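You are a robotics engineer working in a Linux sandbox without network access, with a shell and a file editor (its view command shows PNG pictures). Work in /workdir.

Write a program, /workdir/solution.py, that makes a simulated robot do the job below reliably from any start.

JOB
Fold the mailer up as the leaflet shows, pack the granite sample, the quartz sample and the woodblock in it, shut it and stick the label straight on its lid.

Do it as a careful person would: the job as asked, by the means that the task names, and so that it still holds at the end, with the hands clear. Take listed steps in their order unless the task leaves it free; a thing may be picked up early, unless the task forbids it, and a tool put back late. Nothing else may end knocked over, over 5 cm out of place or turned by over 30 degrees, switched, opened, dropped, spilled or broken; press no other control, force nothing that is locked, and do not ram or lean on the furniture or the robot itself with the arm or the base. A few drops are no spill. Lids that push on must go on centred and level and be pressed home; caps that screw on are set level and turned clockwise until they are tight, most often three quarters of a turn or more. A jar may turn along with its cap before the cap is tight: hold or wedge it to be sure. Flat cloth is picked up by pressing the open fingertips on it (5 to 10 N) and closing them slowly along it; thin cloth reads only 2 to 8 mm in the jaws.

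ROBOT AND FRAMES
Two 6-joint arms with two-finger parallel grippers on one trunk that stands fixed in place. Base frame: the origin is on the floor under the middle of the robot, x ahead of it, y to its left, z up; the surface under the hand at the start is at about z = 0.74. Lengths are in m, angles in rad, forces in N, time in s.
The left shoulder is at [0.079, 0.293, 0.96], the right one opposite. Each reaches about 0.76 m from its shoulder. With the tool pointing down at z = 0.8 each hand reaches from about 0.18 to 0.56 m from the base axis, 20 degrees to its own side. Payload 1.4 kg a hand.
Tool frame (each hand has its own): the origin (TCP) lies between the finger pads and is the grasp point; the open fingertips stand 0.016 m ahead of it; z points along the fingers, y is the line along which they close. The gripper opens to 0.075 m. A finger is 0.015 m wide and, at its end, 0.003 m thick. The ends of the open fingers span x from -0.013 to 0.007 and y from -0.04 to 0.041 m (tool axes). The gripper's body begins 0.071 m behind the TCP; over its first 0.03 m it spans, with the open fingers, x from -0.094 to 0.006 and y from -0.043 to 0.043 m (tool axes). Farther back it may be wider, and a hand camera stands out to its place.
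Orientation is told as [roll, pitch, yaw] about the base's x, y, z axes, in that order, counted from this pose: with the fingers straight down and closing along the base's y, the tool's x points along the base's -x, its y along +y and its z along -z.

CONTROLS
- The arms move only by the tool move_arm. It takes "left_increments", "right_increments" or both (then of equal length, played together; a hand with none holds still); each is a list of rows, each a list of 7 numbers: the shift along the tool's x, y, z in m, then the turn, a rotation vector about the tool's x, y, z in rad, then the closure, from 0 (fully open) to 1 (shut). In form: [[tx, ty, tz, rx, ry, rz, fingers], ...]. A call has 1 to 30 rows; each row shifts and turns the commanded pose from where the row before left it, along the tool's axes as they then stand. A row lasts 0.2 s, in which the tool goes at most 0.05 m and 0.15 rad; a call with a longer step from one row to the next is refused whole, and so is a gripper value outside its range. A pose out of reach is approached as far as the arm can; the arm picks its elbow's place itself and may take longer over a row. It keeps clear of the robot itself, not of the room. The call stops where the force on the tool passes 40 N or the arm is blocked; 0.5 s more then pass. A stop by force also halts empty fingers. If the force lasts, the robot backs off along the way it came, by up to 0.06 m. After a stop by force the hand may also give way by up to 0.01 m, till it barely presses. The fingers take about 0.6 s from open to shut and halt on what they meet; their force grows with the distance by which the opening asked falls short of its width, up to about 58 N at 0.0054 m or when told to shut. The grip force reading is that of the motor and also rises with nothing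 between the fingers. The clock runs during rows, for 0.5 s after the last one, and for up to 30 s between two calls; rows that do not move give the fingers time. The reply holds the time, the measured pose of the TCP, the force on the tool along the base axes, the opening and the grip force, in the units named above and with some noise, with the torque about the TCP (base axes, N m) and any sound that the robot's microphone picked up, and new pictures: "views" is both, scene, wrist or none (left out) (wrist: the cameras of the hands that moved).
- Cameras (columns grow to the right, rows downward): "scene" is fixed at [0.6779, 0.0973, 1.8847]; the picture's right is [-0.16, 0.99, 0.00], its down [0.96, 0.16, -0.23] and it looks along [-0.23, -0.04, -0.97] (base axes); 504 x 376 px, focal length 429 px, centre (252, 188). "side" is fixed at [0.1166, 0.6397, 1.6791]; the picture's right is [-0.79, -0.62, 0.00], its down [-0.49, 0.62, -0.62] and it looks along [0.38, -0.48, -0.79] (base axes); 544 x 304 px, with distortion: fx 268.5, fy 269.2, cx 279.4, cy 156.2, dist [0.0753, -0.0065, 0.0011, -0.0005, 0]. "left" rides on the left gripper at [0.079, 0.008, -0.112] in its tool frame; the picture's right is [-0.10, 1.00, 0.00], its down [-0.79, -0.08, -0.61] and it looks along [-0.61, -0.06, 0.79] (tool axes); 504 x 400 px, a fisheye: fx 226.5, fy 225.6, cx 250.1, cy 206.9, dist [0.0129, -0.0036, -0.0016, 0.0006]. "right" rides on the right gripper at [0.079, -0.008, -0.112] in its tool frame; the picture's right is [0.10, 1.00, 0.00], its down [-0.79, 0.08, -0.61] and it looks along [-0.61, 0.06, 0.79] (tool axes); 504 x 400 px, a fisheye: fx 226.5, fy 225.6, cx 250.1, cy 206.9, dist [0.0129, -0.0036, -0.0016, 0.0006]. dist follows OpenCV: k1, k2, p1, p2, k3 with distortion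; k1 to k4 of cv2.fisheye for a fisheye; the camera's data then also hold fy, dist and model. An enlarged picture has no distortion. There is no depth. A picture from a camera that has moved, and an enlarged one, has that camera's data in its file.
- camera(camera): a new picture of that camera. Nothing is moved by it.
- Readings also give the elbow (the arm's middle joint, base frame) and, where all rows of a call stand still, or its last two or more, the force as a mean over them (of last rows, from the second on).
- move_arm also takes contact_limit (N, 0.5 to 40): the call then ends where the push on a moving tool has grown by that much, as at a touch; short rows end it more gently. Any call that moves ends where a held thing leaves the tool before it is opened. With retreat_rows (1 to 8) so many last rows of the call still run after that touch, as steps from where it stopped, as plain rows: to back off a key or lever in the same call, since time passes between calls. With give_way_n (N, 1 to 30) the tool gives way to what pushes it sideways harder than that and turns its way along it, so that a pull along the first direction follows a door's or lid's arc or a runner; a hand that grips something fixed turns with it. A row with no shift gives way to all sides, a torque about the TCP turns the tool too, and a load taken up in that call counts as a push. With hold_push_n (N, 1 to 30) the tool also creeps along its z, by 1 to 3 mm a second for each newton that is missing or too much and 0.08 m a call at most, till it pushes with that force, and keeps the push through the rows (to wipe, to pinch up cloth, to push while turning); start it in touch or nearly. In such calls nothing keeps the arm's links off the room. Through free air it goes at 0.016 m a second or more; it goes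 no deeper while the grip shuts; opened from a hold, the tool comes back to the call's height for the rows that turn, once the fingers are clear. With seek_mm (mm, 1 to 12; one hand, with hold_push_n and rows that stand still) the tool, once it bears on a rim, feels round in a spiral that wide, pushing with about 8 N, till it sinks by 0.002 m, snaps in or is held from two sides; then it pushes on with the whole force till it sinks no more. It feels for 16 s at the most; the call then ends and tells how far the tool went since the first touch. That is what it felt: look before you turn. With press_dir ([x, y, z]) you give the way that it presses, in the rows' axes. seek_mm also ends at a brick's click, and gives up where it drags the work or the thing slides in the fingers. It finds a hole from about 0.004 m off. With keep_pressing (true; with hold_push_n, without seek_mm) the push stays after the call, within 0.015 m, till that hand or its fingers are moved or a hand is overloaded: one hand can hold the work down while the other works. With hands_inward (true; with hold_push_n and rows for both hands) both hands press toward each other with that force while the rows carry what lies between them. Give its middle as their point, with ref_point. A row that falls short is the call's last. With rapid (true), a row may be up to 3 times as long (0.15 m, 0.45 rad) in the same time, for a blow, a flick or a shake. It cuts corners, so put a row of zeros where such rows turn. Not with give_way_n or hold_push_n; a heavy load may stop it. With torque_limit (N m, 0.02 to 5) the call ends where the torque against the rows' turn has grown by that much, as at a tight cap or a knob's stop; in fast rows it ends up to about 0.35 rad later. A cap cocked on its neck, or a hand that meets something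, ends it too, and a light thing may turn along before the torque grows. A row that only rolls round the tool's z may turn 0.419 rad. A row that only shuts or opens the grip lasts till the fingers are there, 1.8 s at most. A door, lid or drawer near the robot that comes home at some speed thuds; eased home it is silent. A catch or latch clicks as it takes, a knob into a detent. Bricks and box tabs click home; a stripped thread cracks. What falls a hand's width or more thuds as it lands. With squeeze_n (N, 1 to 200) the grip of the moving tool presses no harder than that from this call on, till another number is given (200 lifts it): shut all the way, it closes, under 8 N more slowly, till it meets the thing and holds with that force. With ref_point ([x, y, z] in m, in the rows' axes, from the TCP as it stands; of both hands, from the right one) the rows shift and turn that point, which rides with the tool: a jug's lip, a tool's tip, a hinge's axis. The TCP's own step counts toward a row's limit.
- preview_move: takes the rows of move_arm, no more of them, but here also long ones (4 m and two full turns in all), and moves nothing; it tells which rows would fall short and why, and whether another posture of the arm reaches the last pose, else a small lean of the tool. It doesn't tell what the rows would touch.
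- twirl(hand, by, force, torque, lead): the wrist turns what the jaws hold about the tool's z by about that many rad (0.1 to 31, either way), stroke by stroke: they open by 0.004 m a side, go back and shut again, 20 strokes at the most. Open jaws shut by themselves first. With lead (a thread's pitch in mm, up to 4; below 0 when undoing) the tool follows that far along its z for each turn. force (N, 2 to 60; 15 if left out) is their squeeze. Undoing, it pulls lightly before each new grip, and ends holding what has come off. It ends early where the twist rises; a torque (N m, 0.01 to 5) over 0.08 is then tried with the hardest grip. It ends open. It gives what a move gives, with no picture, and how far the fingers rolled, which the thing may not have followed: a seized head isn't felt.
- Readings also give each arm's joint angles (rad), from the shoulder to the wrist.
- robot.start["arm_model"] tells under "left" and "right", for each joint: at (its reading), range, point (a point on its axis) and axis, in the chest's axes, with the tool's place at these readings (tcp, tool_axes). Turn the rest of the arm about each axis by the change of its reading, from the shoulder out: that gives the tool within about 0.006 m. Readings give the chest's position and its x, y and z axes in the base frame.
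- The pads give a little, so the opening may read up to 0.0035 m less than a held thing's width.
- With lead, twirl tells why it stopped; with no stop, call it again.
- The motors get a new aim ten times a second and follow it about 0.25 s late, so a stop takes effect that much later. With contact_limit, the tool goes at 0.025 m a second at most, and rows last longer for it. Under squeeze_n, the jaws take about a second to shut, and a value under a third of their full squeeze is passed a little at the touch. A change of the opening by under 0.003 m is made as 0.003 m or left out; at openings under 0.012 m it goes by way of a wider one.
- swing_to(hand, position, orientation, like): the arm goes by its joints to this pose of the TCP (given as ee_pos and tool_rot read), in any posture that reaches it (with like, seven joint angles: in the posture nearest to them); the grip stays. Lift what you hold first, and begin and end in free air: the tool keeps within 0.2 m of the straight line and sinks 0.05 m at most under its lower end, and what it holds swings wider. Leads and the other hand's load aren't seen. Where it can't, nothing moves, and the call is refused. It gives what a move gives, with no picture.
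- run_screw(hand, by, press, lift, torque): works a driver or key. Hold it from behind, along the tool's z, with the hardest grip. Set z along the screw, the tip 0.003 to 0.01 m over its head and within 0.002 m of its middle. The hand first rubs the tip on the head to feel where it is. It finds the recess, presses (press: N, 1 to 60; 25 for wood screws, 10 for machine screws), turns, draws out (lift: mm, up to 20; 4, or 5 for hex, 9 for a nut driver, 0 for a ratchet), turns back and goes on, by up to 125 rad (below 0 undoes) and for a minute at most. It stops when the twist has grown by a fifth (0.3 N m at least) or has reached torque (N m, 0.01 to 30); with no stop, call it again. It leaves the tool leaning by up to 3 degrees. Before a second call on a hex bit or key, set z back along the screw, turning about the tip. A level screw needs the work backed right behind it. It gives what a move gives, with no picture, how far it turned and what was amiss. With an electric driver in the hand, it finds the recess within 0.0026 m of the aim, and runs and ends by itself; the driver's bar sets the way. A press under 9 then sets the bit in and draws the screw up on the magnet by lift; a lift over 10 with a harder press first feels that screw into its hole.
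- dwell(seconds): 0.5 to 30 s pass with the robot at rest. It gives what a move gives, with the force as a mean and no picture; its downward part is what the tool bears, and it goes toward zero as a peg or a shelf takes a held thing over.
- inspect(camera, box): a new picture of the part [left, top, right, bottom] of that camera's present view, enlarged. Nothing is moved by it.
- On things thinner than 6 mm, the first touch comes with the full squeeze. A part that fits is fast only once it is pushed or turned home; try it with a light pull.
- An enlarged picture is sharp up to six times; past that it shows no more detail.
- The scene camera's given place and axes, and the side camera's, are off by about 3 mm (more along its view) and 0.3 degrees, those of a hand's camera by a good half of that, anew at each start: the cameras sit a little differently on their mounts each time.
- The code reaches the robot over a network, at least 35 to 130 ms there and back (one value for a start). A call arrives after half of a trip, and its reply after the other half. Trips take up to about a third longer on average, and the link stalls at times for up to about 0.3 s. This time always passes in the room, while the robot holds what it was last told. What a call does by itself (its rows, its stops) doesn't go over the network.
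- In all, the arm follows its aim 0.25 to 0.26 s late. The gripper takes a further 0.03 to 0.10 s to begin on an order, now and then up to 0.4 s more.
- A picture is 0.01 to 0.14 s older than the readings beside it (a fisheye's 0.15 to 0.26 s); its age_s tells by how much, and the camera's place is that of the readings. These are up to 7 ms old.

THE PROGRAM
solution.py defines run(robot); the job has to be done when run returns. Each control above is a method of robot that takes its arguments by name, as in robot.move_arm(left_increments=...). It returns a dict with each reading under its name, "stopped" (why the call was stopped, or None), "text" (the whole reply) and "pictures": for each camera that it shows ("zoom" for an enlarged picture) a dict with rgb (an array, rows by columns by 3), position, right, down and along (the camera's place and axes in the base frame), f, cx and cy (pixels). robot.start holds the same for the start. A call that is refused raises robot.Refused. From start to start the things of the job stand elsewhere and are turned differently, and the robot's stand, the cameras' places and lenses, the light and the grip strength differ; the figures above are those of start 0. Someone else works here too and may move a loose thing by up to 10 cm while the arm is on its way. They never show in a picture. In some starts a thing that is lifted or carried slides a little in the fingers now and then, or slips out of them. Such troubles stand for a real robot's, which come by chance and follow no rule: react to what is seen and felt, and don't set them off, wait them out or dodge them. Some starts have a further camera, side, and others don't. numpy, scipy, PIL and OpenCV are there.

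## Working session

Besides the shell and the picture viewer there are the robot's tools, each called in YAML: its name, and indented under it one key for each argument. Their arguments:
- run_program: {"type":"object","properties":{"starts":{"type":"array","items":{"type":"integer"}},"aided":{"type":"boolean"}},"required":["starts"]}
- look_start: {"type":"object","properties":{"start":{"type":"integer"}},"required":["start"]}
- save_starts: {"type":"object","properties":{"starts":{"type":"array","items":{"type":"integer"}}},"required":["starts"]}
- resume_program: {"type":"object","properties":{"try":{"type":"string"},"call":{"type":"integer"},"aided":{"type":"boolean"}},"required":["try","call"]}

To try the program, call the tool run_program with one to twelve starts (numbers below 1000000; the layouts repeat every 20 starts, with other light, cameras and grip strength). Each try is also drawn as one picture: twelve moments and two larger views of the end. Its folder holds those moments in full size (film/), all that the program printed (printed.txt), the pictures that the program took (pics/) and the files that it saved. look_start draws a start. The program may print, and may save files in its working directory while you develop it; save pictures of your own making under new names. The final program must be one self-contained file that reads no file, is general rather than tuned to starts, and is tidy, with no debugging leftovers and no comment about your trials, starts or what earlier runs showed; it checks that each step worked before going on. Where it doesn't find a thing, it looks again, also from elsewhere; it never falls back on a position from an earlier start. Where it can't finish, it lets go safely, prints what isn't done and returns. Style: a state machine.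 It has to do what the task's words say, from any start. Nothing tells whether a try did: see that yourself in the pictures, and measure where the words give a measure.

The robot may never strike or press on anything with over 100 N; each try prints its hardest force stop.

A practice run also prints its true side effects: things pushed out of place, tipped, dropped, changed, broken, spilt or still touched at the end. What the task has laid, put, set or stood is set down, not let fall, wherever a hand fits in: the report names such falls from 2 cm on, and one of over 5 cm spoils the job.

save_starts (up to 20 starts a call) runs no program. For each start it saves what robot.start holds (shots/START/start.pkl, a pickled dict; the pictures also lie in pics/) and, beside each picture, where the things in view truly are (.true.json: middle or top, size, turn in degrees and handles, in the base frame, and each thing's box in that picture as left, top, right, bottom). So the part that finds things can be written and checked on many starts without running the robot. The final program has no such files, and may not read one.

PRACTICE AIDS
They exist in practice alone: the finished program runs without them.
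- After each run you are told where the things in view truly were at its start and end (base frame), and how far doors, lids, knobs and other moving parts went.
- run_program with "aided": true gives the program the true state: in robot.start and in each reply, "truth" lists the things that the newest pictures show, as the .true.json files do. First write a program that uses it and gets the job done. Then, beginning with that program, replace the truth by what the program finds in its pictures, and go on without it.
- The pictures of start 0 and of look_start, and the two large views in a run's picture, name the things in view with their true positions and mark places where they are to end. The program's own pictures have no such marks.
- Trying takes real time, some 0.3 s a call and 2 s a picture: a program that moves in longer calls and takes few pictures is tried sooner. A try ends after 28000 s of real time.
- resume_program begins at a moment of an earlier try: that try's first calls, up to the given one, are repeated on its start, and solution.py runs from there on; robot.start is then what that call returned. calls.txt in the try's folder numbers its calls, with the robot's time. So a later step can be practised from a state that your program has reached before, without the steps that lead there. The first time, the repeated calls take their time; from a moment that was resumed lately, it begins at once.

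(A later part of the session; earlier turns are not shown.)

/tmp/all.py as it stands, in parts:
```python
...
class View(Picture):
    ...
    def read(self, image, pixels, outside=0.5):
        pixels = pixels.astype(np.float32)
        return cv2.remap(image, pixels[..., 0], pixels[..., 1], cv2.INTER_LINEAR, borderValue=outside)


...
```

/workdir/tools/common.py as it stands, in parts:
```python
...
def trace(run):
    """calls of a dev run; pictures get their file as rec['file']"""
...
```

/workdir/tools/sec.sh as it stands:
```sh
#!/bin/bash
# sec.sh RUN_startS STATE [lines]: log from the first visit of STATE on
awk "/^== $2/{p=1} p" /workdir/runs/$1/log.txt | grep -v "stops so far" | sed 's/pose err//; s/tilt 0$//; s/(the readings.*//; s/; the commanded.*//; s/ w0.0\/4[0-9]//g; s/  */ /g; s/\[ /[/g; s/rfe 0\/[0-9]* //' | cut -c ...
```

```bash
cd /workdir; cat src/c_model.py | sed -n 1,132p
```

```text
MM = 0.001
TABLE = 0.74
CARD = 3.0


def mirrored(half):
    return half + [(-u, v) for u, v in half[::-1] if u]


def cut_pattern():
    """The blank's panels: parent, a point on the crease, the way out from it, and the outline (mm, lying flat).

    u runs to the mailer's right, v from its front wall to its lid. Left and right are those of a person before it."""
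    ear = [(99.8, 62.5), (151, 62.5), (155, 66.5), (155, 104), (130, 118.5), (99.8, 120.5)]
    panels = {
        "floor": (None, (0, 0), (0, 0), mirrored([(103.3, -59), (103.3, 59)])),
        "front": ("floor", (0, -59), (0, -1),
                  mirrored([(0, -111), (5.5, -112.5), (9.5, -116.5), (11, -122), (99.8, -122), (99.8, -59)])),
        "back": ("floor", (0, 59), (0, 1), mirrored([(99.8, 59), (99.8, 122)])),
        "lid": ("back", (0, 122), (0, 1), mirrored([(92, 122), (92, 236.4)])),
        "tuck": ("lid", (0, 236.4), (0, 1),
                 mirrored([(87.5, 236.4), (87.5, 272), (86, 280), (81, 287.5), (74, 292.5), (65, 294)]))}
    for side, s in (("left", -1), ("right", 1)):
        for name, parent, outline in (
                ("front ear", "front", [(u, -v) for u, v in ear]),
                ("back ear", "back", ear),
                ("outer", "floor", [(103.3, -59), (110, -60.5), (166.3, -60.5), (166.3, 60.5), (110, 60.5), (103.3, 59)]),
                ("top", side + " outer", [(166.3, -56.5), (173.2, -56.5), (173.2, 56.5), (166.3, 56.5)]),
                ("inner", side + " top", [(173.2, -56.5), (234.5, -53.5), (234.5, -42), (237.5, -41), (237.5, -21),
                                          (234.5, -20), (234.5, 20), (237.5, 21), (237.5, 41), (234.5, 42),
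                                          (234.5, 53.5), (173.2, 56.5)]),
                ("wing", "lid", [(92, 125), (100, 126.5), (110, 131), (120, 139), (130, 150), (138, 161),
                                 (146.5, 174), (146.5, 211.5), (92, 230)])):
            panels[side + " " + name] = (parent, (s * outline[0][0], 0), (s, 0), [(s * u, v) for u, v in outline])
    return panels


PANELS = cut_pattern()
NAMES = list(PANELS)
SLOTS = [[(a * u, b * v) for u, v in ((94.5, 18.5), (94.5, 43.5), (99.2, 43.5), (99.2, 18.5))]
         for a in (-1, 1) for b in (-1, 1)]


def pattern_map():
    """The flat blank as a picture of panel numbers, four pixels to the millimetre."""
    image = np.full((1800, 2000), 255, np.uint8)
    for number, outline in [(i, PANELS[n][3]) for i, n in enumerate(NAMES)] + [(255, s) for s in SLOTS]:
        cv2.fillPoly(image, [np.round((np.array(outline) + (250, 140)) * 4).astype(np.int32)], number)
    return image


PATTERN = pattern_map()


def panel_at(uv):
    """The number of the panel at these places (mm) of the flat blank, 255 beside it."""
    ij = np.clip(np.nan_to_num(np.round((uv + (250, 140)) * 4)), 0, (1999, 1799)).astype(int)
    return PATTERN[ij[..., 1], ij[..., 0]]


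def rim_samples(spacing=3.0):
    """Points along every panel's outline: panel number, place (mm) and outward direction."""
    out = []
    for number, outline in [(i, PANELS[n][3]) for i, n in enumerate(NAMES)] + [(0, s) for s in SLOTS]:
        corners = np.array(outline, float)
        for a, b in zip(corners, np.roll(corners, -1, 0)):
            length = np.linalg.norm(b - a)
            normal = np.array([b[1] - a[1], a[0] - b[0]]) / length
            if panel_at((a + b) / 2 - 0.8 * normal) != number:
                normal = -normal
            count = int(length / spacing - 0.4)
            out += [(number, *(a + (b - a) * (k + 1) / (count + 1)), *normal) for k in range(count)]
    out = np.array(out)
    return out[:, 0].astype(int), out[:, 1:3], out[:, 3:5]


RIM_PANEL, RIM_PLACE, RIM_OUT = rim_samples()
FACE_PLACE = np.array([uv for uv in itertools.product(range(-230, 231, 20), range(-114, 294, 20)) if panel_at(np.array(uv)) != 255])
FACE_PANEL = panel_at(FACE_PLACE)


def lineage(name):
    return [] if name == "floor" else lineage(PANELS[name][0]) + [name]


class Mailer:
    """Where the mailer's floor lies and how far (degrees) each panel is folded."""

    def __init__(self, p, R, angles=None):
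        self.p, self.R = np.array(p, float), np.array(R, float)
        self.angles = dict.fromkeys(NAMES[1:], 0.0)
        self.angles.update(angles or {})

    @classmethod
    def lying(cls, x, y, yaw, angles=None):
        return cls((x, y, TABLE), rot(EZ, yaw), angles)

    @property
    def yaw(self):
        return math.atan2(self.R[1, 0], self.R[0, 0])

    def folded(self, angles):
        return Mailer(self.p, self.R, {**self.angles, **angles})

    def at(self, u, v, z):
        return self.p + self.R @ np.array([u, v, z]) * MM

    def frames(self):
        """For each panel the turn and shift that take its flat middle plane (m) into the base frame."""
        frames = {"floor": (self.R, self.at(0, 0, CARD / 2))}
        for name in NAMES[1:]:
            parent, crease, out, _ = PANELS[name]
            R, p = frames[parent]
            turned = R @ rot((out[1], -out[0], 0), math.radians(self.angles[name]))
            frames[name] = (turned, p + (R - turned)[:, :2] @ crease * MM)
        return frames

    def carried(self, panels, places):
        """Where these places of the flat blank (panel numbers, mm) now are, and their panels' axes."""
        R, p = (np.array(column)[panels] for column in zip(*self.frames().values()))
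        return p + np.einsum("nij,nj->ni", R[:, :, :2], places) * MM, R

    def covers(self, origin, rays):
        """Which panel each ray meets first (255 for none), and after what length."""
        nearest, depth = np.full(len(rays), 255), np.full(len(rays), np.inf)
        for number, (R, p) in enumerate(self.frames().values()):
            o, d = (origin - p) @ R / MM, rays @ R
            length = -o[2] / np.where(np.abs(d[:, 2]) < 1e-9, 1e-9, d[:, 2])
            hit = (panel_at(o[:2] + length[:, None] * d[:, :2]) == number) & (length > 0) & (length * MM < depth)
            nearest[hit], depth[hit] = number, length[hit] * MM
        return nearest, depth
```

```bash
cd /workdir && ls runs | tail -60 | tr '\n' ' '; echo; for d in runs/06[0-4]_* runs/05*; do f=$d/log.txt; [ -f $f ] || continue; a=$(grep -E "^wing #|^wing bent" $f | sed -E 's/ \| \[.*//; s/(fron|back|l[fb]e|r[fb]e|[lr][oti])=[0-9-]+ ?//g' | cut -c1-120); b=$(grep -E "^over " $f | head -1 | grep -oE "(lid|tuck|lw|rw)=[0-9-]+" | tr '\n' ' '); [ -n "$a" ] && echo "$d :: $b" && echo "$a" | grep "^wing #"; done 2>/dev/null | tail -90
```

```text
058_start41 058_start42 058_start43 058_start44 058_start45 058_start46 058_start48 058_start49 058_start51 059_start42 060_start40 060_start42 060_start43 060_start49 060_start51 061_start60 061_start61 061_start62 061_start64 061_start65 061_start66 061_start68 061_start70 061_start76 062_start80 062_start81 062_start83 062_start85 062_start86 062_start87 062_start89 062_start90 062_start92 062_start93 062_start96 062_start99 063_start101 063_start103 063_start105 063_start106 063_start110 063_start111 063_start112 063_start114 063_start115 063_start116 063_start117 063_start118 064_start120 064_start122 064_start123 064_start124 064_start126 064_start127 064_start128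 064_start129 064_start130 064_start132 064_start133 064_start139 
runs/060_start42 :: 
wing #388 t691 l [124  29 120] d[-1  6  4] F[-1 -2  0] w0.0/44 r [-102  -23   68] d[2 1 2] F[  1   1 -18] w0.0/44 | lw=2
wing #390 t694 l [ 89  19 120] d[4 7 3] F[-2 -2  1] w0.0/44 r [-102  -23   68] d[1 1 1] F[  2   1 -17] w0.0/44 | lw=88 |
wing #392 t697 l [ 54  49 120] d[1 0 1] F[ 0  1 -2] w0.0/44 r [-102  -23   68] d[2 0 1] F[  1   2 -18] w0.0/45 | lid=-5 
wing #413 t735 l [124  29 120] d[-4 -8  1] F[0 0 1] w0.0/44 r [-103  -23   68] d[5 1 3] F[  0   1 -19] w0.0/44 | lw=96 |
wing #415 t737 l [ 89  19 120] d[-4  0  5] F[0 0 0] w0.0/44 r [-103  -23   68] d[5 0 2] F[  1   2 -18] w0.0/44 | lw=100 
wing #417 t740 l [ 54  49 120] d[-2  2  4] F[-1  2  1] w0.0/43 r [-103  -23   68] d[4 1 3] F[  1   0 -19] w0.0/44 | lid=
wing #429 t766 r [124  29 120] d[-4  1  2] F[ 0 -3  0] w0.0/44 l [-101  -23   68] d[2 1 1] F[ -1  -1 -15] w0.0/44 | lw=1
wing #431 t769 r [ 89  19 120] d[ 0 12 11] F[-1 -2 -1] w0.0/44 l [-101  -23   68] d[3 0 1] F[ -1   0 -16] w0.0/43 | lid=
wing #433 t771 r [ 54  49 120] d[25 39 49] F[-7  0 -6] w0.0/43 l [-101  -23   68] d[-6  1  0] F[  6   2 -21] w0.0/44 | l
runs/060_start49 :: 
wing #357 t610 l [124  29 120] d[-3  4  1] F[ 0 -2  0] w0.0/42 r [-103  -21   68] d[ 4 -4  3] F[  0   1 -18] w0.0/42 | l
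wing #359 t613 l [ 89  19 120] d[ 5 14  8] F[-3 -1 -1] w0.0/43 r [-103  -21   68] d[ 5 -4  3] F[  0   1 -19] w0.0/42 | l
wing #361 t615 l [ 54  49 120] d[26 42 48] F[-10   1  -7] w0.0/42 r [-103  -21   68] d[-2 -4  2] F[  5   3 -23] w0.0/42 
wing #382 t652 l [124  29 120] d[-2  3  4] F[-1 -2 -1] w0.0/42 r [-103  -23   68] d[ 3 -2  2] F[  1   1 -19] w0.0/42 | l
wing #384 t654 l [ 89  19 120] d[ 0 15 10] F[-1 -2 -1] w0.0/42 r [-103  -23   68] d[ 4 -1  3] F[  0   1 -20] w0.0/42 | l
wing #386 t656 l [ 54  49 120] d[ 6 27 33] F[-4  0 -4] w0.0/42 r [-103  -23   68] d[ -6  -8 -10] F[ -1  -1 -14] w0.0/42 
wing #407 t694 l [124  29 120] d[-1  3  3] F[ 0 -3  0] w0.0/42 r [-103  -23   68] d[ 6 -3  0] F[ -1   1 -18] w0.0/42 | l
wing #409 t696 l [ 89  19 120] d[ 0 17 11] F[-2 -2  0] w0.0/42 r [-103  -23   68] d[ 6 -3  0] F[ -1   2 -19] w0.0/43 | l
wing #411 t698 l [ 54  49 120] d[17 35 37] F[-10   0  -7] w0.0/42 r [-103  -23   68] d[-6 -1 -6] F[  3   2 -18] w0.0/42 
runs/061_start61 :: tuck=50 lw=96 rw=96 
wing #356 t644 l [ 53  47 120] d[ 1  0 -1] F[-1  1  0] w0.0/39 r [-64 -59  48] d[-2  0 -2] F[  0   0 -12] w2.5/53 | lid=
wing #376 t694 r [ 53  47 120] d[-1  3  3] F[-1  2 -1] w0.0/37 l [-64 -59  48] d[ 0  0 -1] F[  0   0 -12] w2.5/53 | lid=
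runs/061_start62 :: lid=-1 tuck=50 lw=96 rw=96 
wing #356 t663 l [ 53  47 120] d[-1 -2 -1] F[-1  2 -1] w0.0/43 r [-64 -59  48] d[-2 -1 -4] F[  0   0 -11] w2.6/58 | lid=
wing #376 t712 r [ 53  47 120] d[0 2 2] F[-1  2 -1] w0.0/41 l [-64 -59  48] d[ 0 -2 -2] F[  0   0 -11] w2.6/58 | lid=-4 
runs/061_start64 :: lid=-1 tuck=50 lw=91 rw=99 
wing #374 t674 l [ 53  47 120] d[ 3 -2  0] F[-1  2 -1] w0.0/45 r [-64 -59  48] d[-1  0 -3] F[  0   0 -10] w2.5/59 | lid=
wing #394 t722 r [ 53  47 120] d[-1  2  5] F[-1  2 -1] w0.0/46 l [-64 -59  48] d[-3 -3 -1] F[  0   1 -11] w2.3/60 | lid=
runs/061_start68 :: lid=-1 tuck=50 lw=95 rw=98 
wing #368 t665 l [ 53  47 120] d[1 0 0] F[-1  1 -1] w0.0/36 r [-64 -59  48] d[-1  0 -2] F[  0   0 -10] w2.5/50 | lid=-5 
wing #388 t714 r [ 53  47 120] d[-1  4  3] F[-2  2  0] w0.0/36 l [-64 -59  48] d[-2  0 -3] F[  0   0 -11] w2.5/50 | lid=
runs/062_start80 :: lid=-1 tuck=57 lw=96 rw=98 
wing #450 t782 l [ 53  47 120] d[ 2 -1  0] F[-1  2 -1] w0.0/45 r [-64 -59  48] d[ 1 -2 -2] F[  0   0 -10] w2.6/58 | lid=
wing #470 t830 r [ 53  47 120] d[0 2 2] F[-1  2  0] w0.0/43 l [-64 -59  48] d[-1 -2 -2] F[  0   0 -11] w2.6/58 | lid=-4 
runs/062_start81 :: lid=-4 tuck=58 lw=96 rw=98 
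wing #417 t738 l [ 53  47 120] d[0 0 1] F[-1  2 -1] w0.0/40 r [-64 -59  48] d[-1  0 -2] F[  1  -1 -11] w2.7/53 | lid=-4 
wing #437 t786 r [ 53  47 120] d[-1  3  3] F[-1  2  0] w0.0/39 l [-64 -59  48] d[-1 -1 -2] F[  0   0 -12] w2.7/53 | lid=
runs/062_start83 :: lid=-3 tuck=56 lw=90 rw=93 
wing #392 t710 l [ 53  47 120] d[1 1 1] F[-1  1  0] w0.0/41 r [-64 -59  48] d[-2  1 -4] F[-1  0 -9] w2.6/56 | lid=-13 lw
wing #412 t758 r [ 53  47 120] d[-1  6  6] F[-1  2 -1] w0.0/43 l [-64 -59  48] d[ 0  0 -3] F[-1  0 -8] w2.6/57 | lid=-13
runs/062_start87 :: lid=-3 tuck=58 lw=96 rw=95 
wing #407 t732 l [ 53  47 120] d[1 2 0] F[ 0  1 -1] w0.0/44 r [-64 -59  48] d[ 0 -1 -3] F[  0  -1 -10] w2.7/58 | lid=-5 
wing #427 t781 r [ 53  47 120] d[-2  4  4] F[-1  2  0] w0.0/42 l [-64 -59  48] d[-1 -1 -2] F[  0   0 -10] w2.4/59 | lid=
runs/062_start89 :: lid=-1 tuck=55 lw=98 rw=93 
wing #441 t770 l [ 53  47 120] d[-2  4  2] F[-1  2  0] w0.0/40 r [-64 -59  48] d[ 0 -1 -3] F[ 0  0 -9] w2.5/55 | lid=-4 
wing #461 t819 r [ 53  47 120] d[ 2 -1  0] F[-1  2 -1] w0.0/41 l [-64 -59  48] d[-1  0 -2] F[  0   0 -10] w2.5/55 | lid=
runs/063_start101 :: lid=-1 tuck=55 lw=93 rw=96 
wing #381 t680 l [ 53  47 120] d[ 2 -2 -1] F[-1  2 -1] w0.0/39 r [-64 -59  48] d[-1 -1 -1] F[  0   0 -13] w2.6/53 | lid=
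wing #401 t728 r [ 53  47 120] d[-1  0  2] F[-1  2 -1] w0.0/39 l [-64 -59  48] d[-1 -3 -2] F[  0   0 -11] w2.6/53 | lid=
runs/063_start103 :: lid=-1 tuck=54 lw=94 rw=95 
wing #536 t934 l [ 53  47 120] d[ 2 -1  1] F[-1  2 -1] w0.0/43 r [-64 -59  48] d[-2 -1 -3] F[  0   0 -11] w2.7/57 | lid=
wing #556 t983 r [ 53  47 120] d[1 2 1] F[-1  2  0] w0.0/43 l [-64 -59  48] d[-1 -1 -2] F[ 0  0 -9] w2.4/56 | lid=-4 rw=
runs/063_start105 :: lid=-3 tuck=58 lw=98 rw=95 
wing #423 t761 l [ 53  47 120] d[0 0 1] F[-1  1 -1] w0.0/39 r [-64 -59  48] d[-2 -1 -3] F[  0   0 -10] w2.6/51 | lid=-5 
wing #443 t811 r [ 53  47 120] d[1 1 2] F[-1  2  0] w0.0/39 l [-64 -59  48] d[ 0 -2 -2] F[  0   0 -12] w2.5/51 | lid=-4 
runs/063_start111 :: lid=-1 tuck=55 lw=95 rw=99 
wing #359 t638 l [ 53  47 120] d[ 1 -1 -1] F[-1  2 -1] w0.0/34 r [-64 -59  48] d[ 0 -1 -1] F[  0   0 -11] w2.6/50 | lid=
wing #379 t687 r [ 53  47 120] d[-2  4  5] F[-1  2  0] w0.0/38 l [-64 -59  48] d[-1 -1 -2] F[  0   0 -11] w2.6/51 | lid=
runs/063_start114 :: lid=-3 tuck=57 lw=94 rw=95 
wing #419 t765 l [ 53  47 120] d[ 1 -2  0] F[-1  2 -1] w0.0/42 r [-64 -59  48] d[-1  0 -3] F[  0   0 -10] w2.7/57 | lid=
wing #439 t815 r [ 53  47 120] d[0 2 3] F[-1  2  0] w0.0/44 l [-64 -59  48] d[-2 -1 -2] F[  0   0 -11] w2.4/57 | lid=-4 
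runs/063_start115 :: lid=-4 tuck=58 lw=94 rw=98 
wing #406 t719 l [ 53  47 120] d[1 0 0] F[-1  1 -1] w0.0/41 r [-64 -59  48] d[ 1  0 -1] F[  0   0 -11] w2.5/57 | lid=-4 
wing #430 t769 r [ 53  47 120] d[-2  3  5] F[-1  2 -1] w0.0/44 l [-64 -59  48] d[-1 -1 -2] F[  0   0 -12] w2.5/57 | lid=
runs/063_start116 :: lid=-4 tuck=57 lw=93 rw=94 
wing #569 t965 l [ 53  47 120] d[0 0 1] F[-1  1 -1] w0.0/41 r [-64 -59  48] d[-1  1 -3] F[ -1   0 -11] w2.6/57 | lid=-10
wing #589 t1012 r [ 53  47 120] d[-1  4  4] F[-2  2 -1] w0.0/43 l [-64 -59  48] d[ 0 -3 -5] F[ 0 -1 -8] w2.6/56 | lid=-1
runs/063_start118 :: lid=-4 tuck=58 lw=95 rw=98 
wing #349 t647 l [ 53  47 120] d[ 0 -2  0] F[0 2 0] w0.0/46 r [-64 -59  48] d[ 2  0 -2] F[  0  -1 -10] w2.6/60 | lid=-4 
wing #369 t696 r [ 53  47 120] d[-3  2  3] F[-1  2 -1] w0.0/45 l [-64 -59  48] d[ 0 -4 -2] F[  0   0 -12] w2.6/60 | lid=
runs/064_start127 :: lid=-4 tuck=58 lw=95 rw=96 
wing #408 t828 l [ 53  47 120] d[ 2  0 -1] F[-1  2  0] w0.0/42 r [-64 -59  48] d[-2  0 -3] F[-1  0 -9] w2.6/58
wing #421 t876 r [ 53  47 120] d[-2  2  3] F[-2  3  0] w0.0/44 l [-64 -59  48] d[-3 -2 -4] F[ 0  0 -8] w2.6/58
runs/064_start128 :: lid=-1 tuck=56 lw=96 rw=96 
wing #375 t792 l [ 53  47 120] d[ 1  1 -1] F[-1  1 -1] w0.0/34 r [-64 -59  48] d[ 0 -1 -3] F[  0   1 -11] w2.6/50
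wing #388 t840 r [ 53  47 120] d[-1  3  3] F[-1  2 -1] w0.0/37 l [-64 -59  48] d[-2 -1 -1] F[  0  -1 -12] w2.6/50
runs/064_start139 :: lid=-3 tuck=58 lw=92 rw=98 
wing #397 t782 l [ 53  47 120] d[1 0 0] F[-1  2 -1] w0.0/37 r [-64 -59  48] d[ 0 -1 -4] F[  0   0 -10] w2.6/51
wing #410 t829 r [ 53  47 120] d[-3  1  3] F[-1  3  0] w0.0/37 l [-64 -59  48] d[-1 -1 -4] F[ -1  -1 -10] w2.6/52
```

```bash
cd /workdir && for d in runs/06[1-3]_*; do f=$d/log.txt; [ -f $f ] || continue; grep -q "^over " $f || continue; echo "$d $(grep -E '^wing #' $f | sed -E 's/.*\| (.*) \| .*/\1/' | grep -oE '(lid|lw|rw)=[0-9-]+' | tr '\n' ' ') -> $(grep -E '^over ' $f | head -1 | grep -oE '(lw|rw)=[0-9-]+' | tr '\n' ' ') | tuck: $(sh tools/sec.sh $(basename $d) shut 30 260 | grep -oE ' tuck=[0-9]+' | cut -d= -f2 | tr '\n' ' ')"; done
```

```text
runs/061_start61 lid=-4 lw=161 lid=-4 rw=160  -> lw=96 rw=96  | tuck: 50 51 50 50 50 50 50 50 50 50 47 47 29 41 41 45 58 62 48 48 48 48 48 
runs/061_start62 lid=-4 lw=161 lid=-4 rw=161  -> lw=96 rw=96  | tuck: 50 115 113 113 114 115 116 117 115 104 103 94 88 
runs/061_start64 lid=-4 lw=154 lid=-4 rw=167  -> lw=91 rw=99  | tuck: 50 104 111 114 116 116 116 116 113 107 102 93 88 
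runs/061_start68 lid=-5 lw=160 lid=-4 rw=164  -> lw=95 rw=98  | tuck: 50 92 101 106 112 114 116 104 100 100 101 64 46 55 55 69 75 77 67 67 
runs/062_start80 lid=-4 lw=161 lid=-4 rw=163  -> lw=96 rw=98  | tuck: 57 109 111 111 113 114 111 107 107 105 103 95 88 
runs/062_start81 lid=-4 lw=161 lid=-5 rw=164  -> lw=96 rw=98  | tuck: 58 58 53 53 51 52 56 60 62 63 63 49 49 50 45 45 45 45 57 58 59 60 
runs/062_start83 lid=-13 lw=151 lid=-13 rw=156  -> lw=90 rw=93  | tuck: 56 110 111 111 112 113 110 104 102 103 104 61 61 88 78 75 72 72 69 66 66 75 
runs/062_start87 lid=-5 lw=162 lid=-4 rw=159  -> lw=96 rw=95  | tuck: 58 111 111 112 112 113 110 108 108 105 103 98 88 
runs/062_start89 lid=-4 lw=165 lid=-4 rw=156  -> lw=98 rw=93  | tuck: 55 108 106 110 112 114 108 107 107 105 104 95 88 
runs/063_start101 lid=-4 lw=156 lid=-5 rw=162  -> lw=93 rw=96  | tuck: 55 114 114 114 114 114 114 116 119 121 119 96 88 
runs/063_start103 lid=-4 lw=158 lid=-4 rw=160  -> lw=94 rw=95  | tuck: 54 110 110 110 110 103 93 90 87 80 76 63 45 53 53 53 53 
runs/063_start105 lid=-5 lw=164 lid=-4 rw=160  -> lw=98 rw=95  | tuck: 58 107 105 109 110 110 98 91 89 84 78 62 45 53 53 53 53 
runs/063_start111 lid=-4 lw=160 lid=-5 rw=166  -> lw=95 rw=99  | tuck: 55 116 115 116 116 116 116 116 116 116 116 116 116 116 116 116 116 116 116 116 116 55 55 97 
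runs/063_start114 lid=-4 lw=158 lid=-4 rw=160  -> lw=94 rw=95  | tuck: 57 107 109 110 112 114 109 102 102 102 100 75 74 74 74 73 65 45 54 54 54 
runs/063_start115 lid=-4 lw=158 lid=-4 rw=164  -> lw=94 rw=98  | tuck: 58 107 111 111 113 113 103 97 91 86 81 64 46 54 54 54 54 
runs/063_start116 lid=-10 lw=157 lid=-10 rw=157  -> lw=93 rw=94  | tuck: 57 99 112 113 115 118 118 107 104 106 101 95 88 
runs/063_start118 lid=-4 lw=160 lid=-4 rw=164  -> lw=95 rw=98  | tuck: 58 58 58 103 107 108 109 110 102 98 95 85 81 64 45 53 53 53 
```

```bash
cd /workdir && cat tools/common.py | head -40; cat > /tmp/lid.py <<'E'
exec(open('/workdir/tools/common.py').read())
for run in sys.argv[1:]:
    tr=trace(run); out=[]
    for n in sorted(tr):
        r=tr[n]; t={e['name']:e for e in r.get('truth') or []}
        lid=t.get('mailer lid',{}).get('now'); tk=t.get('mailer tuck flap',{}).get('now')
        if r.get('heard') and n>300: out.append('#%d t%.0f HEARD %s'%(n,r.get('t',0),r['heard']))
        if (lid or 0)>55 or (tk or 0)>80 and n>max(tr)-120: out.append('#%d t%.0f %s/%s'%(n,r.get('t',0),lid,tk))
    print(run,' ; '.join(out)[-1800:])
E
python3 /tmp/lid.py 062_start80 062_start87 063_start101 063_start116
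```

```text
import sys,json,pickle,glob,os
_src=''.join(open(_f).read() for _f in sorted(glob.glob('/workdir/src/[a-y]_*.py')));open('/tmp/all.py','w').write(_src);exec(compile(_src,'/tmp/all.py','exec'))

from PIL import Image,ImageDraw
np.set_printoptions(precision=4,suppress=True,linewidth=200)
def load(f):
    f=f[:-4] if f.endswith('.png') else f
    d=json.load(open(f+'.json'));d['rgb']=np.array(Image.open(f+'.png').convert('RGB'));return Picture(d)
def plane(pic,o,a,b,ra,rb,res,grid=0.01):
    A,B=np.meshgrid(np.arange(ra[0],ra[1],res),np.arange(rb[1],rb[0],-res))
    im=Image.fromarray(pic.sample(o+A[...,None]*a+B[...,None]*b))
    if grid:
        d=ImageDraw.Draw(im,'RGBA')
        for k in range(int(np.ceil(ra[0]/grid)),int(ra[1]/grid)+1):
            x=(k*grid-ra[0])/res;d.line([x,0,x,im.height],fill=(0,255,255,160 if k%5==0 else 50))
            if k%2==0:d.text((x+1,0),str(round(k*grid*1000)),fill=(255,255,0))
        for k in range(int(np.ceil(rb[0]/grid)),int(rb[1]/grid)+1):
            y=(rb[1]-k*grid)/res;d.line([0,y,im.width,y],fill=(0,255,255,160 if k%5==0 else 50))
            if k%2==0:d.text((0,y),str(round(k*grid*1000)),fill=(255,255,0))
    return im
HALF=np.array([(0,-111),(8,-114),(11,-122),(100.5,-122),(100.5,-120.5),(130,-118.5),(155,-104),(155,-61.5),(167,-60.5),(167,-56.5),(234.5,-53.5),(234.5,53.5),(167,56.5),(167,60.5),(155,61.5),(155,104),(130,118.5),(100.5,120.5),(100,126.5),(110,131),(120,139),(130,150),(138,161),(146.5,174),(146.5,211.5),(92.5,230),(92.5,237),(87.5,237),(87.5,272),(86,280),(81,287.5),(74,292.5),(65,294)])*1e-3
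OUT=np.r_[HALF,HALF[::-1]*[-1,1]]
def truth(i):
    th={}
    for f in glob.glob(f'/workdir/shots/{i}/pics/*.true.json'):
        for e in json.load(open(f))['things']: th[e['name']]=e
    return th
def loadv(f):
    f=f[:-4] if f.endswith('.png') else f
    d=json.load(open(f+'.json'));d['rgb']=np.array(Image.open(f+'.png').convert('RGB'));return View(d)
def overlay(v,m,scale=2,guess=None,allrim=False):
    im=Image.fromarray(v.rgb).resize((v.rgb.shape[1]*scale,v.rgb.shape[0]*scale),Image.BICUBIC);d=ImageDraw.Draw(im)
    def dots(px,col):
        for x,y in (px+0.5)*scale-0.5: d.rectangle([x-.5,y-.5,x+.5,y+.5],fill=col)
    if guess: dots(outline_points(v,guess)[2],(255,255,0))
    if allrim:
        fr=list(m.frames().values());dots(v.project(np.array([fr[n][1]+fr[n][0][:,:2]@uv*MM for n,uv in zip(RIM_PANEL,RIM_PLACE)])),(0,255,255))
    _,P,px,ac=outline_points(v,m)
    if len(px):
        e=find_edges(v,px,ac,3);ok=np.abs(e)<1.2;dots(px[ok],(0,255,0));dots(px[~ok],(255,0,0))
062_start80 .3/110.7 ; #497 t0 6.3/110.7 ; #498 t886 13.5/111.4 ; #499 t0 13.5/111.4 ; #500 t888 19.6/112.9 ; #501 t0 19.6/112.9 ; #502 t889 27.8/114.4 ; #503 t0 27.8/114.4 ; #504 t0 27.8/114.4 ; #505 t891 45.0/111.2 ; #506 t0 45.0/111.2 ; #507 t892 58.0/107.3 ; #508 t0 58.0/107.3 ; #509 t894 63.4/107.2 ; #510 t0 63.4/107.2 ; #511 t0 63.4/107.2 ; #512 t895 66.9/105.4 ; #513 t0 67.0/105.4 ; #514 t897 70.1/103.3 ; #515 t899 70.1/103.3 ; #516 t900 71.0/102.9 ; #517 t0 71.0/102.9 ; #518 t0 71.0/102.9 ; #519 t900 71.0/102.9 ; #520 t902 83.8/95.3 ; #521 t0 83.8/95.3 ; #522 t0 83.9/95.3 ; #523 t905 91.1/88.5 ; #524 t0 91.1/88.5 ; #525 t0 91.1/88.5 ; #541 t930 91.1/None ; #542 t0 91.1/None ; #543 t0 91.1/None ; #544 t932 91.1/None ; #545 t0 91.1/None ; #546 t0 91.1/None ; #550 t938 91.1/None ; #551 t0 91.1/None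 ; #552 t0 91.1/None ; #560 t948 91.1/88.5 ; #561 t952 91.1/88.5 ; #562 t0 91.1/88.5 ; #563 t0 91.1/88.5 ; #564 t0 91.1/88.5 ; #565 t0 91.1/88.5 ; #566 t0 91.1/88.5 ; #567 t955 91.1/88.5 ; #568 t0 91.1/88.5 ; #569 t0 91.1/88.5 ; #570 t958 91.2/88.4 ; #571 t0 91.2/88.4 ; #572 t0 91.2/88.4 ; #573 t0 91.2/88.4 ; #574 t962 91.3/88.3 ; #575 t965 91.3/88.3 ; #576 t967 91.3/88.3 ; #577 t0 91.3/88.3 ; #578 t0 91.3/88.3 ; #579 t0 91.3/88.3 ; #580 t969 91.2/88.4 ; #581 t0 91.2/88.4 ; #582 t0 91.2/88.4 ; #583 t971 91.2/88.4 ; #584 t0 91.2/88.4 ; #585 t0 91.2/88.4 ; #586 t973 91.5/88.1 ; #587 t974 91.5/88.1 ; #588 t977 91.5/None ; #589 t980 91.5/None ; #590 t982 91.5/None ; #591 t984 91.5/None ; #592 t986 91.5/None ; #593 t990 91.1/88.5 ; #594 t0 91.1/88.5 ; #595 t992 91.1/88.4 ; #596 t994 91.2/None ; #597 t996 91.4/None ; #598 t1000 91.2/88.4 ; #599 t0 91.2/88.4 ; #600 t1002 91.2/88.4 ; #601 t1004 91.2/None ; #602 t1006 91.3/None ; #603 t1010 91.1/88.4 ; #604 t0 91.1/88.4 ; #605 t1012 91.2/88.4
062_start87 112.2 ; #459 t842 31.7/113.1 ; #460 t0 31.7/113.1 ; #461 t0 31.7/113.1 ; #462 t844 46.0/109.7 ; #463 t0 46.0/109.5 ; #464 t845 56.4/108.3 ; #465 t0 56.4/108.3 ; #466 t847 60.9/108.0 ; #467 t0 60.9/108.0 ; #468 t0 60.9/108.0 ; #469 t849 65.0/105.2 ; #470 t0 65.0/105.2 ; #471 t851 70.3/103.5 ; #472 t0 70.3/103.5 ; #473 t0 70.3/103.4 ; #474 t853 80.4/97.9 ; #475 t0 80.4/97.9 ; #476 t0 80.4/97.9 ; #477 t855 91.1/88.5 ; #478 t0 91.1/88.5 ; #479 t0 91.1/88.5 ; #494 t882 91.1/88.5 ; #495 t0 91.1/88.5 ; #496 t0 91.1/88.5 ; #497 t884 91.1/88.5 ; #498 t0 91.1/88.5 ; #499 t0 91.1/88.5 ; #500 t886 91.1/88.5 ; #501 t0 91.1/88.5 ; #502 t0 91.1/88.5 ; #503 t889 91.1/88.5 ; #504 t0 91.1/88.5 ; #505 t0 91.1/88.5 ; #506 t891 91.1/88.5 ; #507 t0 91.1/88.5 ; #508 t0 91.1/88.5 ; #509 t895 91.1/88.5 ;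 #510 t0 91.1/88.5 ; #511 t0 91.1/88.5 ; #512 t896 91.1/88.5 ; #513 t902 91.1/88.5 ; #514 t0 91.1/88.5 ; #515 t0 91.1/88.5 ; #516 t0 91.1/88.5 ; #517 t0 91.1/88.5 ; #518 t0 91.1/88.5 ; #519 t906 91.1/88.5 ; #520 t0 91.1/88.5 ; #521 t0 91.1/88.5 ; #522 t908 91.2/88.4 ; #523 t0 91.2/88.4 ; #524 t0 91.2/88.4 ; #525 t0 91.2/88.4 ; #526 t913 91.2/88.4 ; #527 t916 91.2/88.4 ; #528 t918 91.2/88.4 ; #529 t0 91.2/88.4 ; #530 t0 91.2/88.4 ; #531 t0 91.2/88.4 ; #532 t920 91.3/88.3 ; #533 t0 91.3/88.3 ; #534 t0 91.3/88.3 ; #535 t922 91.3/88.3 ; #536 t0 91.3/88.3 ; #537 t0 91.3/88.3 ; #538 t924 91.4/88.1 ; #539 t925 91.4/88.1 ; #540 t928 91.4/None ; #541 t930 91.4/None ; #542 t932 91.5/None ; #543 t934 91.5/None ; #544 t936 91.5/None ; #545 t940 91.2/88.4 ; #546 t0 91.2/88.4 ; #547 t942 91.2/88.4 ; #548 t944 91.2/None ; #549 t946 91.2/None ; #550 t950 91.2/88.4 ; #551 t0 91.2/88.4 ; #552 t952 91.2/88.4 ; #553 t954 91.2/None ; #554 t957 91.3/None ; #555 t960 91.1/88.5 ; #556 t0 91.1/88.5 ; #557 t962 91.3/88.2
063_start101 114.2 ; #433 t790 20.2/114.1 ; #434 t0 20.2/114.1 ; #435 t0 20.2/114.1 ; #436 t791 29.8/114.1 ; #437 t0 29.8/114.1 ; #438 t792 37.0/115.6 ; #439 t0 37.0/115.6 ; #440 t794 45.9/118.6 ; #441 t0 45.9/118.6 ; #442 t0 45.9/118.6 ; #443 t795 51.3/121.2 ; #444 t0 51.3/121.2 ; #445 t797 75.3/118.7 ; #446 t0 75.3/118.7 ; #447 t0 75.3/118.6 ; #448 t799 82.6/96.3 ; #449 t0 82.6/96.3 ; #450 t0 82.6/96.3 ; #451 t802 91.1/88.5 ; #452 t0 91.1/88.5 ; #453 t0 91.1/88.5 ; #468 t827 91.1/88.5 ; #469 t0 91.1/88.5 ; #470 t0 91.1/88.5 ; #471 t829 91.1/88.5 ; #472 t0 91.1/88.5 ; #473 t0 91.1/88.5 ; #474 t831 91.1/88.5 ; #475 t0 91.1/88.5 ; #476 t0 91.1/88.5 ; #477 t834 91.1/88.5 ; #478 t0 91.1/88.5 ; #479 t0 91.1/88.5 ; #480 t836 91.1/88.5 ; #481 t0 91.1/88.5 ; #482 t0 91.1/88.5 ; #483 t839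 91.1/88.5 ; #484 t0 91.1/88.5 ; #485 t0 91.1/88.5 ; #486 t840 91.1/88.5 ; #487 t847 91.1/88.5 ; #488 t0 91.1/88.5 ; #489 t0 91.1/88.5 ; #490 t0 91.1/88.5 ; #491 t0 91.1/88.5 ; #492 t0 91.1/88.5 ; #493 t850 91.1/88.5 ; #494 t0 91.1/88.5 ; #495 t0 91.1/88.5 ; #496 t852 91.1/88.5 ; #497 t0 91.1/88.5 ; #498 t0 91.1/88.5 ; #499 t0 91.1/88.5 ; #500 t857 91.1/88.5 ; #501 t859 91.1/88.5 ; #502 t862 91.1/88.5 ; #503 t0 91.1/88.5 ; #504 t0 91.1/88.5 ; #505 t0 91.1/88.5 ; #506 t863 91.5/88.1 ; #507 t0 91.5/88.1 ; #508 t0 91.5/88.1 ; #509 t866 91.5/88.1 ; #510 t0 91.5/88.1 ; #511 t0 91.5/88.1 ; #512 t867 91.5/88.1 ; #513 t868 91.5/88.1 ; #514 t872 91.5/None ; #515 t873 91.5/None ; #516 t876 91.5/None ; #517 t878 91.5/None ; #518 t880 91.5/None ; #519 t884 91.3/88.3 ; #520 t0 91.3/88.3 ; #521 t886 91.3/88.3 ; #522 t888 91.3/None ; #523 t890 91.4/None ; #524 t894 91.1/88.5 ; #525 t0 91.1/88.5 ; #526 t896 91.2/88.4 ; #527 t898 91.2/None ; #528 t900 91.2/None ; #529 t903 91.3/88.3 ; #530 t0 91.3/88.3 ; #531 t905 91.3/88.3
063_start116 #621 t1073 16.9/115.4 ; #622 t0 16.9/115.4 ; #623 t1074 24.8/118.4 ; #624 t0 24.8/118.4 ; #625 t0 24.8/118.4 ; #626 t1076 41.7/118.2 ; #627 t0 41.7/118.2 ; #628 t1078 59.5/106.9 ; #629 t0 59.5/106.9 ; #630 t1079 68.1/103.7 ; #631 t0 68.1/103.7 ; #632 t0 68.1/103.7 ; #633 t1081 70.8/106.4 ; #634 t0 70.8/106.4 ; #635 t1082 74.0/101.4 ; #636 t0 74.0/101.4 ; #637 t0 74.0/101.4 ; #638 t1084 84.2/95.0 ; #639 t0 84.2/95.0 ; #640 t0 84.2/95.0 ; #641 t1086 91.1/88.5 ; #642 t0 91.1/88.5 ; #643 t0 91.1/88.5 ; #649 t1096 91.1/88.5 ; #652 t1100 91.1/88.5 ; #653 t1102 91.1/88.5 ; #657 t1106 91.1/88.5 ; #664 t1117 91.1/None ; #665 t0 91.1/None ; #666 t0 91.1/None ; #677 t1132 91.1/88.5 ; #678 t0 91.1/88.5 ; #679 t0 91.1/88.5 ; #680 t0 91.1/88.5 ; #681 t0 91.1/88.5 ; #682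 t0 91.1/88.5 ; #683 t1135 91.1/88.5 ; #684 t0 91.1/88.5 ; #685 t0 91.1/88.5 ; #686 t1138 91.1/88.5 ; #687 t0 91.1/88.5 ; #688 t0 91.1/88.5 ; #689 t0 91.1/88.5 ; #690 t1142 91.1/88.5 ; #691 t1144 91.1/88.5 ; #692 t1146 90.4/89.2 ; #693 t0 90.4/89.2 ; #694 t0 90.4/89.2 ; #695 t0 90.4/89.2 ; #696 t1148 91.2/88.4 ; #697 t0 91.2/88.4 ; #698 t0 91.2/88.4 ; #699 t1150 91.2/88.4 ; #700 t0 91.2/88.4 ; #701 t0 91.2/88.4 ; #702 t1152 91.5/88.1 ; #703 t1153 91.5/88.1 ; #704 t1156 91.5/None ; #705 t1158 91.5/None ; #706 t1160 91.5/None ; #707 t1162 91.5/None ; #708 t1165 91.5/None ; #709 t1168 91.1/88.5 ; #710 t0 91.1/88.5 ; #711 t1170 91.2/88.4 ; #712 t1172 91.2/None ; #713 t1174 91.3/None ; #714 t1178 91.1/88.5 ; #715 t0 91.1/88.5 ; #716 t1180 91.1/88.5 ; #717 t1181 91.1/None ; #718 t1184 91.2/None ; #719 t1187 91.1/88.5 ; #720 t0 91.1/88.5 ; #721 t1189 91.2/88.4 ; #722 t1193 91.2/88.4 ; #723 t1194 91.2/88.4 ; #724 t0 91.2/88.4 ; #725 t0 91.2/88.4 ; #726 t0 91.2/88.4 ; #727 t0 91.2/88.4 ; #728 t0 91.2/88.4 ; #729 t1196 91.2/88.4
```

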